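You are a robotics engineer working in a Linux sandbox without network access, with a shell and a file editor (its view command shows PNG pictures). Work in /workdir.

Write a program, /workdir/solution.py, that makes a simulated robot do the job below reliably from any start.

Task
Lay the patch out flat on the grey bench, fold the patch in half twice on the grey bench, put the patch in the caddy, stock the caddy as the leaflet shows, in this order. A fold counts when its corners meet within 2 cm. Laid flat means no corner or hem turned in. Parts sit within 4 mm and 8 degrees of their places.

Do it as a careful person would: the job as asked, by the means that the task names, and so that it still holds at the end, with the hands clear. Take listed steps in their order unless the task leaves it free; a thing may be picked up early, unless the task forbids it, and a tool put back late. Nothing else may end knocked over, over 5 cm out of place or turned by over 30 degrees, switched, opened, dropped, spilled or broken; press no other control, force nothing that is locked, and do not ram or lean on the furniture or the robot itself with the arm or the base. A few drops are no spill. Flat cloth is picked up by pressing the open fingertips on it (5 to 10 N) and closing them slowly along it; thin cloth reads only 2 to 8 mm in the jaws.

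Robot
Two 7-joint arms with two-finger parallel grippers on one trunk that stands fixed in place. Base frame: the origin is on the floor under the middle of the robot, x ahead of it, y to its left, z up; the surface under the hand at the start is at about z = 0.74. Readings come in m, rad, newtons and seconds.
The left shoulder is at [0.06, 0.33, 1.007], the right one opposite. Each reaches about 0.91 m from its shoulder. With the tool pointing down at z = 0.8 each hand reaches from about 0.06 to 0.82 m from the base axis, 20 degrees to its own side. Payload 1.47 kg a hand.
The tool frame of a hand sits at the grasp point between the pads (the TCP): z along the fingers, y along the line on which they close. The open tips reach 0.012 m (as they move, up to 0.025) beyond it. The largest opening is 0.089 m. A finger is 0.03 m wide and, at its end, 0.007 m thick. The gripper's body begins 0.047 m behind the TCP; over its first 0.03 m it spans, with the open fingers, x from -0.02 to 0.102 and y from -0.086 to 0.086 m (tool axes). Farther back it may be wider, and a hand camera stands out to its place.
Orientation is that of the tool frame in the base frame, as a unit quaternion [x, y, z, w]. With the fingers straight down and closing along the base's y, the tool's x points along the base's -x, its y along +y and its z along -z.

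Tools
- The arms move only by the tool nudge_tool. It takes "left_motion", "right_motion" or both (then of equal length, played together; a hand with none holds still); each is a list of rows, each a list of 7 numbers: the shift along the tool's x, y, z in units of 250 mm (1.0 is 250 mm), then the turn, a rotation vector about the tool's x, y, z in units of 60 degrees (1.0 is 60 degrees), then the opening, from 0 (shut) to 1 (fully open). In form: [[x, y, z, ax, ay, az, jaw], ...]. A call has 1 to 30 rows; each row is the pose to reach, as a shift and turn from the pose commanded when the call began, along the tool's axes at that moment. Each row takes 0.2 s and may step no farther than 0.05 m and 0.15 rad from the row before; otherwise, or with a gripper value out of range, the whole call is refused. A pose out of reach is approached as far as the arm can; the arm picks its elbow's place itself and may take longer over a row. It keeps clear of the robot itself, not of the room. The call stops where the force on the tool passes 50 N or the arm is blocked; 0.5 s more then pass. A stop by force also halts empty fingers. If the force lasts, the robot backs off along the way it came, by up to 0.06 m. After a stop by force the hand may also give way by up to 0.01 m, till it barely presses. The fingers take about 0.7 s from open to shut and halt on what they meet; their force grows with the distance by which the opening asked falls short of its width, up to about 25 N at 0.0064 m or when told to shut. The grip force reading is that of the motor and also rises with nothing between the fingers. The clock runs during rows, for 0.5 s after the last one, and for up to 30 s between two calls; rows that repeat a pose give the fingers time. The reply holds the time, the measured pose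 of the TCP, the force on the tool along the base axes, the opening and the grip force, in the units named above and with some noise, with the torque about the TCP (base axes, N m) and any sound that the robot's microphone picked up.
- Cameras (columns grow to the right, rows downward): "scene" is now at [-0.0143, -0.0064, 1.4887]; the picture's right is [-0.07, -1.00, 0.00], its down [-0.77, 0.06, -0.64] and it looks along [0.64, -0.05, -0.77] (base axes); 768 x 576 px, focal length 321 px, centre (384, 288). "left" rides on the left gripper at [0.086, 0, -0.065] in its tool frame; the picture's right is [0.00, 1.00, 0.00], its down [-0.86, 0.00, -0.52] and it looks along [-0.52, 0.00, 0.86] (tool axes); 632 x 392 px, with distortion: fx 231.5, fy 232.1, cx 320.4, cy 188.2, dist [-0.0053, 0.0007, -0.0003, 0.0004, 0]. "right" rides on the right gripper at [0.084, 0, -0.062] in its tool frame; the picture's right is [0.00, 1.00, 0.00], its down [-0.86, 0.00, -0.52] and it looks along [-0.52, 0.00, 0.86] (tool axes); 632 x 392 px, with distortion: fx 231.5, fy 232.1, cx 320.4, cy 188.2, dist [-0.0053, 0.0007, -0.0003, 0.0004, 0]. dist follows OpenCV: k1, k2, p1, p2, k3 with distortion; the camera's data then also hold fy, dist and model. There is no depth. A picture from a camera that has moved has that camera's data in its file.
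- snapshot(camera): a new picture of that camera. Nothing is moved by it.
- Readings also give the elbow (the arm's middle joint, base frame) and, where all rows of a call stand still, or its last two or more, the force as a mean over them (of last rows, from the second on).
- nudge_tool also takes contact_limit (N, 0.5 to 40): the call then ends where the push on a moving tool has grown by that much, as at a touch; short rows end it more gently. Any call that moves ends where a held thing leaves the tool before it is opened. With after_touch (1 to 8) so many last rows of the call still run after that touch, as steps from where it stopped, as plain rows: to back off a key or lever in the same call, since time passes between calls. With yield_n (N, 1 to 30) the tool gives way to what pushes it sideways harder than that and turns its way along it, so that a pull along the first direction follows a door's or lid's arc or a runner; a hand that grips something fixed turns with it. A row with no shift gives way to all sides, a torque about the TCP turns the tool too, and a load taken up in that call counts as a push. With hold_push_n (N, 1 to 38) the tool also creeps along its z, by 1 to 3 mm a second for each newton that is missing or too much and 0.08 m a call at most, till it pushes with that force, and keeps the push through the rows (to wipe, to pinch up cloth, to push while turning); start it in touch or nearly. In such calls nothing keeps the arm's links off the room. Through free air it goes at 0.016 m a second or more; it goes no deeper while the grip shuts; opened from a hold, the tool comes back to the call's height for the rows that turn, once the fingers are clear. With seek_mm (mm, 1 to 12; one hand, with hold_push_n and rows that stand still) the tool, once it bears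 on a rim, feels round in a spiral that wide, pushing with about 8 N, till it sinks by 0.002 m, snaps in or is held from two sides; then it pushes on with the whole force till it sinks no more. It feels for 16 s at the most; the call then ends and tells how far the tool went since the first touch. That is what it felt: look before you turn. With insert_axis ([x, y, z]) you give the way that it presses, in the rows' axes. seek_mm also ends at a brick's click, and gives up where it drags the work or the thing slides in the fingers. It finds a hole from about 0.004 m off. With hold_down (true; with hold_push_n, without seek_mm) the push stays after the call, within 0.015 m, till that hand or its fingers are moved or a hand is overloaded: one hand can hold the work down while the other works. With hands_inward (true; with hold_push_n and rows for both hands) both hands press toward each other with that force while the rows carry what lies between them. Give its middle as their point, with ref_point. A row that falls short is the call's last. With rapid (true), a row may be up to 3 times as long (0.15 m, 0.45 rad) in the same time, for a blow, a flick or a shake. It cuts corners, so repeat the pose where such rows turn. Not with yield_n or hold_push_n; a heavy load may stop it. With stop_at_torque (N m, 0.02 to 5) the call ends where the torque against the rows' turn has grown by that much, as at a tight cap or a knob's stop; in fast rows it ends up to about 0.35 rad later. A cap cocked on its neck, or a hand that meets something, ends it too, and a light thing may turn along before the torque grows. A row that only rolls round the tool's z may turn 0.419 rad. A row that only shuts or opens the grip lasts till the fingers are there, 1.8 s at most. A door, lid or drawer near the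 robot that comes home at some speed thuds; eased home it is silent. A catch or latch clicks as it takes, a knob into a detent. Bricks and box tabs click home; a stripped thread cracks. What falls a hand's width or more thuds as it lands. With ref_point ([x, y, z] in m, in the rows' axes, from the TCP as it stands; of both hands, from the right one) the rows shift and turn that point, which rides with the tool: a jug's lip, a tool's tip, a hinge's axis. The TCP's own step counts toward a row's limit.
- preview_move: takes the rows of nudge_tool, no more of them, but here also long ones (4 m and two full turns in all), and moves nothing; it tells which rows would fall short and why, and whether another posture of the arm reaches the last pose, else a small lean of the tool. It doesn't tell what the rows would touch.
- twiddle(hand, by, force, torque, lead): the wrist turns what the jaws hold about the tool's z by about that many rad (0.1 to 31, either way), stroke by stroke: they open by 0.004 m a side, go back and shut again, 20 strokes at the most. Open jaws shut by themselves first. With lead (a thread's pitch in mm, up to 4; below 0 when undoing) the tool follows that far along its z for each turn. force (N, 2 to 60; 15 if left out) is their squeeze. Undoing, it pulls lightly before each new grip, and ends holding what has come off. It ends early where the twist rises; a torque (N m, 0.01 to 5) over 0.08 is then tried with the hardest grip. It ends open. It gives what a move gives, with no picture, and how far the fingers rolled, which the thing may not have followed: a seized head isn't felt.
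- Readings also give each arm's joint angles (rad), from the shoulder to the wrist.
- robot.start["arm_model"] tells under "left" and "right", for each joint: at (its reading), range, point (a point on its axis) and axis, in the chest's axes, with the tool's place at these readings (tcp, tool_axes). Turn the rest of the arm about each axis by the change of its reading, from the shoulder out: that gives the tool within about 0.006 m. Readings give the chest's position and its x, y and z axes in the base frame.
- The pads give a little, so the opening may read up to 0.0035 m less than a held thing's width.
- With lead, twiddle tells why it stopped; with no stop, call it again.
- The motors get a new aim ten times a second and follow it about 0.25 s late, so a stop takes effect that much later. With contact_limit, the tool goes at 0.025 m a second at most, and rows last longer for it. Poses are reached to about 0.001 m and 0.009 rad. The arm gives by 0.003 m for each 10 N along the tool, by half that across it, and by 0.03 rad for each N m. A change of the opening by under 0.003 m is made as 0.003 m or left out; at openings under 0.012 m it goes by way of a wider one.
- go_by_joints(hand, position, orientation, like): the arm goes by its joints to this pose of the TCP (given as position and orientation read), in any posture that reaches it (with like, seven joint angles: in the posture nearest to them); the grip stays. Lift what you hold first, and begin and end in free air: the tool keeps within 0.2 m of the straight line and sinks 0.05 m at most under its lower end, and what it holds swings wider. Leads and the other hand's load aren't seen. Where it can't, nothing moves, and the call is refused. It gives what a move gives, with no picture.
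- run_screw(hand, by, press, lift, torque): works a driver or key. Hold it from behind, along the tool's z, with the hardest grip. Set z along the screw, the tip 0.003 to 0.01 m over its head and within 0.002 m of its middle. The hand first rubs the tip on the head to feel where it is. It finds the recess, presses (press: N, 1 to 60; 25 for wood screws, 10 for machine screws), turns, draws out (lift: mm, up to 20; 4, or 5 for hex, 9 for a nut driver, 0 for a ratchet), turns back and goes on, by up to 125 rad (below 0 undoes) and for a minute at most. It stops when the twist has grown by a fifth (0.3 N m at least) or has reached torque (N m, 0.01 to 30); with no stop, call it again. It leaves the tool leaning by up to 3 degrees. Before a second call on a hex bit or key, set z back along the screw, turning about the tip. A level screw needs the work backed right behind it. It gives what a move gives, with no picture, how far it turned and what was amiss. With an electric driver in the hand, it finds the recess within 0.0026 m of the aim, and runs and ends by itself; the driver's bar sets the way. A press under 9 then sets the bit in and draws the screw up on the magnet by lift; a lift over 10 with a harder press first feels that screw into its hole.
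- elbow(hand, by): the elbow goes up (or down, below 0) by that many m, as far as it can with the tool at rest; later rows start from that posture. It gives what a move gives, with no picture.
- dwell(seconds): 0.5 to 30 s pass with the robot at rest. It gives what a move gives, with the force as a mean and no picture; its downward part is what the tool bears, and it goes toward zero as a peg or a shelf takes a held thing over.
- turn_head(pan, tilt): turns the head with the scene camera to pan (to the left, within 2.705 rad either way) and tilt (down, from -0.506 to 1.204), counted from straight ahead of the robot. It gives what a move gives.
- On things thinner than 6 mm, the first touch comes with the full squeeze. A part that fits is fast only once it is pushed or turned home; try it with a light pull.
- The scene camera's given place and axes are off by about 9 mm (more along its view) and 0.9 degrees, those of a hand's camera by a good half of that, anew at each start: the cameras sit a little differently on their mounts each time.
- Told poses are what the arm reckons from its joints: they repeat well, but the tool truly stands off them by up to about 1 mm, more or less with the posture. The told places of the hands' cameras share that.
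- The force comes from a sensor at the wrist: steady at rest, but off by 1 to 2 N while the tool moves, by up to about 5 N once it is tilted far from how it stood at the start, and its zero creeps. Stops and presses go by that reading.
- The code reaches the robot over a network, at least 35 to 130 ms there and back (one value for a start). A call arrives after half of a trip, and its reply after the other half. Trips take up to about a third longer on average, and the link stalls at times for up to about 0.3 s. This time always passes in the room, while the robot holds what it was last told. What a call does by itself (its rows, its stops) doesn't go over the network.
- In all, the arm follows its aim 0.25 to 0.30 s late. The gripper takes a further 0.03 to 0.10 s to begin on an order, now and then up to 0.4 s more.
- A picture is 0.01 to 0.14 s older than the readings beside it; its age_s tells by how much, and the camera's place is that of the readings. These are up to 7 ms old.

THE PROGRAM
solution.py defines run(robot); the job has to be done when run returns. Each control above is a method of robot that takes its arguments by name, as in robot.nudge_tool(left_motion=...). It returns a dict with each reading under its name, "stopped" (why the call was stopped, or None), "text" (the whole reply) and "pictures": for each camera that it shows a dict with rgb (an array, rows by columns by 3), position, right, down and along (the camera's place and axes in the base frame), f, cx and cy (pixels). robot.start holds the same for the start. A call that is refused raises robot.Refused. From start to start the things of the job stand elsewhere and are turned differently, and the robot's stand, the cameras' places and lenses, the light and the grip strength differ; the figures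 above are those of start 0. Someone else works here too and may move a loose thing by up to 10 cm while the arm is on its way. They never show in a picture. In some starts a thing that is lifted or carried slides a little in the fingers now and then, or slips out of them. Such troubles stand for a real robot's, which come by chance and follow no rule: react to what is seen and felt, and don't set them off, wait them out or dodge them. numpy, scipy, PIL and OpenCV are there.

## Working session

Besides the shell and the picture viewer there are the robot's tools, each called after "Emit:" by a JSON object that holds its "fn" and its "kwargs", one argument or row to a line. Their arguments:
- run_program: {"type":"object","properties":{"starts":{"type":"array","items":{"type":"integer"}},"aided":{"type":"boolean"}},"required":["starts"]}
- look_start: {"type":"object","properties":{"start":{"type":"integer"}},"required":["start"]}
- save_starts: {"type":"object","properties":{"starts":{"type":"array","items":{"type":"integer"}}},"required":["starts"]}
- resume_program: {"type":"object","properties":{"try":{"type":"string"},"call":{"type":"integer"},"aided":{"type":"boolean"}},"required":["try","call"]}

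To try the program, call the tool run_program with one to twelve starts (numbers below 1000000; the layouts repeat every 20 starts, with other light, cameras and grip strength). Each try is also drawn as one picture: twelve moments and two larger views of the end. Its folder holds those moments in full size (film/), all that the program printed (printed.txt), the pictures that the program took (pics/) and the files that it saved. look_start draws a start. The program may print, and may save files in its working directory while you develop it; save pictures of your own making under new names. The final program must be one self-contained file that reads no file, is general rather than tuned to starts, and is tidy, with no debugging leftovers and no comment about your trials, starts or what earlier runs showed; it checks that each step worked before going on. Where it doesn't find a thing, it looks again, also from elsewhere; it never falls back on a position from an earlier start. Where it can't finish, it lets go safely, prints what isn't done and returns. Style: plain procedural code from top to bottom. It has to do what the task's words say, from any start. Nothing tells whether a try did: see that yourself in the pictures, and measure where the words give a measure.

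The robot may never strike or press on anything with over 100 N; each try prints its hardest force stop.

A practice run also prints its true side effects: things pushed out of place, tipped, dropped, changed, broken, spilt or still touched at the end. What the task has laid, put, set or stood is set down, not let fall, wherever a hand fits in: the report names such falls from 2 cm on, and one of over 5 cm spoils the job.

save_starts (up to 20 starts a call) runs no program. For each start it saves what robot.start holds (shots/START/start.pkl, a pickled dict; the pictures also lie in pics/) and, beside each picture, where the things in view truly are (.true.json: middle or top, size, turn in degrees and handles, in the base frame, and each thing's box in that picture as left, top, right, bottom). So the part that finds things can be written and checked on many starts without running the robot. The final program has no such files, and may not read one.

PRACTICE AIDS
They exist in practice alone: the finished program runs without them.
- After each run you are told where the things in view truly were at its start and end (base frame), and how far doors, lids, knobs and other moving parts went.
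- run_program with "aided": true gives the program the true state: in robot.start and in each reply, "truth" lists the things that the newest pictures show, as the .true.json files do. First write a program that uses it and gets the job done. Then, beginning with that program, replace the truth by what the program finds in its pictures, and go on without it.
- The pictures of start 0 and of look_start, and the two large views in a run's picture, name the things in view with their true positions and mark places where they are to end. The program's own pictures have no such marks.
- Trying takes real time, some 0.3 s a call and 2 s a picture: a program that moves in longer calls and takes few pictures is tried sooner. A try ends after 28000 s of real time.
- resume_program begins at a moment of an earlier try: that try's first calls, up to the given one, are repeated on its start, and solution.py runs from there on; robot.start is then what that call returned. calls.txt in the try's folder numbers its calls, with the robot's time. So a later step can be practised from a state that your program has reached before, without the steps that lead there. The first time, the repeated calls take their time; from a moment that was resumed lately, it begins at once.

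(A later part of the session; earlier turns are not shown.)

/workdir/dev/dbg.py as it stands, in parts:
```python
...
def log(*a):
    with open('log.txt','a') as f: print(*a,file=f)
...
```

```bash
cd /workdir/runs; cat > ../dev/r.sh <<'E'
#!/bin/bash
r=$1; shift
for d in $( [ $# -gt 0 ] && for s in "$@"; do echo /workdir/runs/${r}_start$s; done || ls -d /workdir/runs/${r}_*); do echo "== $(basename $d)"; grep -A12 -h Traceback $d/printed.txt; python3 - $d/log.txt <<'P'
import sys,re,ast
show=False;name=None
for l in open(sys.argv[1]):
    l=l.strip()
    l=re.sub(r"\{'name.*?'centre': (\[[^]]*\]).*?'yaw': ([-0-9.]*), 'tilt': ([0-9.]*).*",r'T\1 \3',l)
    if l.startswith('RESURVEY'): name=l[9:15]; show=True; print(l,end=' ')
    elif l.startswith('SURVEY') and show: m=re.search(r"\('%s.*?\)"%name,l); print(m and m.group(0))
    elif l.startswith('SEAT') and show and abs(float(re.search(r'\] (\S+) (\S+)',l).group(2)))>.08: show=False
    elif l.startswith(('PICK','GRIP','STAND','SEEK','DOWN')) and show: print('    ',l[:130])
    elif 'left the tool' in l or 'out of reach' in l or 'blocked' in l or '50 N' in l or l.startswith('NOTE'): print('  !',l[:170])
P
done
E
chmod +x ../dev/r.sh; ../dev/r.sh 051 140 145 156 | cut -c1-170
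```

```text
== 051_start140
  ! 79.3 (  111) stopped in row 13 (right hand): the held thing left the tool; the commanded pose is now the measured one r [0.4732, -0.3595, 0.8841] [38.0, -0.0, 0.0] F[
RESURVEY needle case 1 ('needle', [0.586, -0.0, 261.105], 0, True)
     PICK needle case [ 5.84700e-01 -6.00000e-03  2.59839e+02] 0.5 T[0.585, -0.003, 0.751] 89
     PICK needle case [ 5.850000e-01 -6.800000e-03  2.587575e+02] 0.4 T[0.585, -0.003, 0.751] 89
     GRIP 0.022 0.0221 27.4 [0.7, 0.1, -0.5]
     STAND needle case (array([3.92346667e-01, 1.39872000e-01, 1.80000000e+02]), 0.022, np.float64(0.5234366522894965)) T[0.395, 0.14, 
     GRIP 0.022 0.0221 27.1 [-0.3, 0.4, -0.1]
RESURVEY needle case 2 ('needle', [0.389, 0.145, 0.0], 0, False)
     PICK needle case [0.3881 0.1465 0.    ] 0.63 T[0.389, 0.146, 0.771] 0
     PICK needle case [0.388  0.1459 0.    ] 0.66 T[0.389, 0.146, 0.771] 0
     GRIP 0.022 0.0221 26.3 [0.3, 0.1, -0.7]
     DOWN needle case foot 0.0062 [0.3, 0.0, -0.2] [-0.01, 0.05, 0.0]
RESURVEY pole splint 1 ('pole s', [0.827, -0.362, 269.25], 0, True)
  ! 552.7 (  848)  r [0.7621, -0.377, 0.9206] [-90.0, -0.0, 0.0] F[-0.1, 0.0, 0.0] w0.0884 g0.1 q[-0.0, 1.1, -0.2, 0.5, 0.2, 1.6, 1.5] right hand out of reach, approached
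     PICK pole splint [  0.8221  -0.3548 270.6135] 0.3 T[0.434, -0.139, 0.748] 90
RESURVEY pole splint 2 ('pole s', [0.827, -0.356, 93.952], 0, True)
  ! 620.2 (  957)  r [0.7633, -0.3714, 0.9215] [-88.0, 0.0, -0.0] F[-0.2, 0.0, -0.5] w0.0884 g0.0 q[-0.0, 1.2, -0.2, 0.4, 0.1, 1.6, 1.4] right hand out of reach, approach
     PICK pole splint [ 0.8292 -0.3458 90.327 ] 0.38 T[0.434, -0.139, 0.748] 90
  ! 621.1 (  959)  r [0.7644, -0.3706, 0.9197] [-88.0, 0.0, -0.0] F[-0.2, -0.1, -0.4] w0.0884 g0.1 q[-0.0, 1.2, -0.2, 0.4, 0.1, 1.6, 1.4] right hand out of reach, approac
     PICK pole splint [ 0.8373 -0.3418 91.4715] 0.46 T[0.434, -0.139, 0.748] 90
  ! 622.0 (  961)  r [0.7645, -0.3706, 0.9181] [-88.0, 0.0, -0.0] F[0.0, -0.1, -0.4] w0.0683 g0.1 q[-0.0, 1.2, -0.2, 0.4, 0.1, 1.6, 1.4] right hand out of reach, approach
  ! 623.2 (  963)  r [0.7671, -0.3688, 0.9092] [-88.0, 0.0, -0.0] F[-0.1, 0.2, -0.9] w0.0286 g0.1 q[-0.0, 1.2, -0.2, 0.4, 0.1, 1.6, 1.4] right hand out of reach, approach
RESURVEY pole splint 3 ('pole s', [0.827, -0.354, 94.016], 0, True)
  ! 694.1 ( 1071)  r [0.7634, -0.3711, 0.9215] [-87.0, 0.0, -0.0] F[0.3, -0.1, -0.7] w0.0887 g0.1 q[-0.0, 1.2, -0.1, 0.4, 0.1, 1.6, 1.4] right hand out of reach, approach
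     PICK pole splint [ 0.8293 -0.3437 90.0142] 0.42 T[0.434, -0.139, 0.748] 90
  ! 695.0 ( 1073)  r [0.7634, -0.3698, 0.9195] [-87.0, -0.0, -0.0] F[0.2, 0.3, -0.9] w0.0887 g0.1 q[-0.0, 1.2, -0.1, 0.4, 0.1, 1.6, 1.4] right hand out of reach, approach
     PICK pole splint [ 0.8367 -0.3435 90.8077] 0.45 T[0.434, -0.139, 0.748] 90
  ! 696.4 ( 1075)  r [0.7644, -0.3692, 0.9183] [-87.0, 0.0, -0.0] F[-0.2, -0.3, -0.6] w0.0687 g0.1 q[-0.0, 1.2, -0.1, 0.4, 0.1, 1.6, 1.4] right hand out of reach, approac
  ! 697.6 ( 1077)  r [0.7681, -0.3672, 0.9067] [-87.0, 0.0, -0.0] F[-0.2, -0.1, -0.9] w0.0286 g0.2 q[-0.0, 1.2, -0.1, 0.4, 0.1, 1.6, 1.5] right hand out of reach, approac
RESURVEY pole splint 4 ('pole s', [0.827, -0.352, 94.774], 0, True)
  ! 769.4 ( 1176)  r [0.7632, -0.3698, 0.9223] [-87.0, 0.0, -0.0] F[-0.4, 0.0, -0.8] w0.0884 g0.1 q[-0.0, 1.1, -0.2, 0.4, 0.1, 1.6, 1.4] right hand out of reach, approach
     PICK pole splint [ 0.8293 -0.3435 92.0738] 0.41 T[0.434, -0.139, 0.748] 90
  ! 770.3 ( 1178)  r [0.7631, -0.3687, 0.921] [-87.0, -0.0, -0.0] F[0.1, 0.2, -0.7] w0.0884 g0.1 q[-0.0, 1.1, -0.2, 0.4, 0.1, 1.6, 1.4] right hand out of reach, approache
     PICK pole splint [ 0.8368 -0.3424 92.0602] 0.46 T[0.434, -0.139, 0.748] 90
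  ! 771.7 ( 1181)  r [0.7638, -0.369, 0.9192] [-87.0, 0.0, -0.0] F[0.0, 0.4, -0.7] w0.0683 g0.0 q[-0.0, 1.1, -0.1, 0.4, 0.1, 1.6, 1.4] right hand out of reach, approached
  ! 772.9 ( 1183)  r [0.7665, -0.3679, 0.9097] [-87.0, 0.0, -0.0] F[-0.6, -0.4, -0.7] w0.0286 g0.1 q[-0.0, 1.2, -0.1, 0.3, 0.1, 1.6, 1.4] right hand out of reach, approac
RESURVEY pole splint 5 ('pole s', [0.827, -0.352, 94.811], 0, True)
  ! 845.1 ( 1296)  r [0.7632, -0.3704, 0.9219] [-87.0, 0.0, -0.0] F[0.0, 0.0, -0.6] w0.0887 g0.0 q[-0.0, 1.1, -0.2, 0.5, 0.1, 1.6, 1.4] right hand out of reach, approache
     PICK pole splint [ 0.8292 -0.3441 91.1168] 0.41 T[0.434, -0.139, 0.748] 90
  ! 846.0 ( 1298)  r [0.7646, -0.3693, 0.9202] [-87.0, 0.0, -0.0] F[0.0, 0.0, -0.9] w0.0887 g0.2 q[-0.0, 1.1, -0.1, 0.4, 0.1, 1.6, 1.4] right hand out of reach, approache
     PICK pole splint [ 0.8368 -0.3424 92.0528] 0.45 T[0.434, -0.139, 0.748] 90
  ! 847.5 ( 1301)  r [0.7647, -0.3683, 0.9183] [-87.0, 0.0, -0.0] F[0.4, 0.3, -0.5] w0.0687 g0.0 q[-0.0, 1.1, -0.1, 0.4, 0.1, 1.6, 1.4] right hand out of reach, approache
  ! 849.3 ( 1304)  r [0.7705, -0.3652, 0.9003] [-87.0, 0.0, -0.0] F[0.1, 0.4, -0.3] w0.0289 g0.0 q[-0.0, 1.1, -0.1, 0.5, 0.1, 1.5, 1.5] right hand out of reach, approache
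     PICK seam sealer bottle [ 0.5257 -0.1254  0.    ] 0.73 T[0.526, -0.126, 0.775] 0
     PICK seam sealer bottle [ 0.5256 -0.1257  0.    ] 0.75 T[0.526, -0.126, 0.775] 0
     GRIP 0.024 0.0241 25.4 [0.1, 0.3, -0.5]
     DOWN seam sealer bottle foot 0.0058 [-0.1, -0.1, -0.2] [0.0, -0.04, 0.01]
  ! NOTE loose ['pole splint']
== 051_start145
RESURVEY twine spool 1 ('twine ', [0.318, -0.167, 50.666], 0, True)
     PICK twine spool [ 0.3171 -0.1676 52.4798] 0.69 T[0.319, -0.167, 0.754] 90
     PICK twine spool [ 0.316  -0.1695 50.6377] 0.65 T[0.319, -0.167, 0.754] 90
     GRIP 0.027 0.0261 22.9 [0.2, -0.1, 0.1]
     STAND twine spool (array([3.88453333e-01, 1.41504000e-01, 1.80202500e+02]), 0.027, np.float64(0.683878050910102)) T[0.394, 0.141, 
     GRIP 0.027 0.0277 23.4 [0.1, 0.0, 0.5]
RESURVEY twine spool 2 ('twine ', [0.389, 0.129, 0.0], 0, False)
     PICK twine spool [0.3883 0.1298 0.    ] 0.81 T[0.389, 0.128, 0.768] 0
     PICK twine spool [0.3886 0.1299 0.    ] 0.74 T[0.389, 0.128, 0.768] 0
     GRIP 0.027 0.0273 21.8 [0.0, -0.2, 0.8]
     DOWN twine spool foot 0.0058 [-0.1, -0.2, 0.9] [0.05, 0.02, -0.01]
RESURVEY pole splint 1 ('pole s', [0.388, 0.122, 0.0], 0, False)
     PICK pole splint [0.3881 0.123  0.    ] 0.82 T[0.389, 0.121, 0.773] 0
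     PICK pole splint [0.3879 0.123  0.    ] 0.75 T[0.389, 0.121, 0.773] 0
     GRIP 0.016 0.0156 23.7 [0.0, -0.4, 0.5]
     DOWN pole splint foot 0.0062 [-0.3, -0.1, 0.1] [0.03, -0.05, -0.01]
RESURVEY seam sealer bottle 1 ('seam s', [0.39, 0.125, 0.0], 0, False)
     PICK seam sealer bottle [0.389  0.1263 0.    ] 0.71 T[0.39, 0.124, 0.775] 0
     PICK seam sealer bottle [0.389  0.1259 0.    ] 0.7 T[0.39, 0.124, 0.775] 0
     GRIP 0.024 0.0238 23.9 [-0.1, -0.6, 0.1]
     DOWN seam sealer bottle foot 0.0057 [0.0, -0.3, 0.8] [0.03, 0.01, 0.0]
  ! NOTE loose []
== 051_start156
RESURVEY eyelet tin 1 ('eyelet', [0.617, -0.283, 0.0], 0, False)
     PICK eyelet tin [ 0.6168 -0.2824  0.    ] 0.53 T[0.617, -0.284, 0.76] 0
     PICK eyelet tin [ 0.6174 -0.2818  0.    ] 0.43 T[0.617, -0.284, 0.76] 0
     GRIP 0.033 0.0336 26.8 [-0.4, -0.6, -0.3]
     DOWN eyelet tin foot 0.0087 [-0.2, -0.1, -0.2] [0.04, 0.02, 0.0]
RESURVEY beeswax block 1 ('beeswa', [0.389, 0.112, 0.0], 0, False)
     PICK beeswax block [0.3896 0.1124 0.405 ] 0.67 T[0.39, 0.112, 0.761] 180
     PICK beeswax block [ 0.3896  0.113  -0.2205] 0.62 T[0.39, 0.112, 0.761] 180
  ! 424.4 (  670)  r [0.3889, 0.1107, 0.8656] [-90.0, 0.0, 0.0] F[0.2, 0.3, 0.0] w0.0399 g0.0 q[3.1, -0.9, -1.8, 1.8, -0.9, 1.2, 3.1] right hand out of reach, approached 
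  ! 425.6 (  672)  r [0.3898, 0.1094, 0.8562] [-90.0, 0.0, 1.0] F[-0.3, 0.3, -0.2] w0.0399 g0.1 q[3.1, -0.9, -1.9, 1.8, -0.9, 1.2, 3.1] right hand out of reach, approache
  ! 426.4 (  673)  r [0.3897, 0.1084, 0.8451] [-90.0, -0.0, 1.0] F[0.1, 0.0, -0.3] w0.0399 g0.2 q[3.1, -0.9, -1.9, 1.8, -0.9, 1.2, 3.1] right hand out of reach, approache
RESURVEY beeswax block 2 ('beeswa', [0.389, 0.112, 0.0], 0, False)
     PICK beeswax block [0.3896 0.1121 0.45  ] 0.7 T[0.39, 0.112, 0.761] 180
     PICK beeswax block [0.3895 0.1129 0.3285] 0.62 T[0.39, 0.112, 0.761] 180
  ! 505.5 (  800)  r [0.3896, 0.1106, 0.8655] [-90.0, -0.0, 0.0] F[-0.2, 0.3, -0.2] w0.0397 g0.0 q[3.1, -0.9, -1.8, 1.8, -0.9, 1.2, 3.1] right hand out of reach, approach
  ! 506.9 (  802)  r [0.3897, 0.1095, 0.8557] [-90.0, -0.0, 0.0] F[-0.1, -0.2, -0.2] w0.0397 g0.0 q[3.1, -0.9, -1.9, 1.8, -0.9, 1.2, 3.1] right hand out of reach, approac
  ! 507.6 (  803)  r [0.3907, 0.1083, 0.8454] [-90.0, -0.0, 1.0] F[0.0, -0.2, -0.8] w0.0397 g0.1 q[3.1, -0.9, -1.9, 1.8, -0.9, 1.2, 3.1] right hand out of reach, approach
RESURVEY beeswax block 3 ('beeswa', [0.389, 0.112, 0.0], 0, False)
RESURVEY seam sealer bottle 1 ('seam s', [0.593, -0.393, 272.558], 0.006, True)
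     PICK seam sealer bottle [  0.5861  -0.3826 275.0595] 0.48 T[0.39, 0.158, 0.775] 180
     PICK seam sealer bottle [  0.5854  -0.3802 278.8245] 0.38 T[0.39, 0.158, 0.775] 180
RESURVEY seam sealer bottle 2 ('seam s', [0.593, -0.393, 272.861], 0.006, True)
     PICK seam sealer bottle [  0.5891  -0.3837 269.2418] 0.45 T[0.39, 0.158, 0.775] 180
     PICK seam sealer bottle [  0.584   -0.3806 277.7033] 0.37 T[0.39, 0.158, 0.775] 180
RESURVEY seam sealer bottle 3 ('seam s', [0.6, -0.383, 133.538], 0.015, True)
     PICK seam sealer bottle [  0.5953  -0.3751 140.5395] 0.4 T[0.39, 0.158, 0.775] 180
     PICK seam sealer bottle [  0.5941  -0.3725 146.229 ] 0.35 T[0.39, 0.158, 0.775] 180
RESURVEY seam sealer bottle 4 ('seam s', [0.592, -0.393, 272.524], 0.006, True)
     PICK seam sealer bottle [  0.5904  -0.384  265.2952] 0.46 T[0.39, 0.158, 0.775] 180
     PICK seam sealer bottle [  0.5918  -0.3801 263.8087] 0.37 T[0.39, 0.158, 0.775] 180
RESURVEY seam sealer bottle 5 ('seam s', [0.606, -0.362, 195.338], 0.015, True)
     PICK seam sealer bottle [  0.5973  -0.3675 199.4325] 0.45 T[0.39, 0.158, 0.775] 180
     PICK seam sealer bottle [  0.5949  -0.3659 195.942 ] 0.42 T[0.39, 0.158, 0.775] 180
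     PICK patch tape roll [ 0.547  -0.1153  0.    ] 0.75 T[0.547, -0.116, 0.755] 0
     PICK patch tape roll [ 0.5471 -0.1149  0.    ] 0.72 T[0.547, -0.116, 0.755] 0
     GRIP 0.044 0.0441 26.2 [-0.1, 0.0, -0.1]
     DOWN patch tape roll foot 0.0242 [-0.4, -0.4, 0.5] [0.03, -0.09, 0.0]
  ! NOTE loose ['seam sealer bottle']
```

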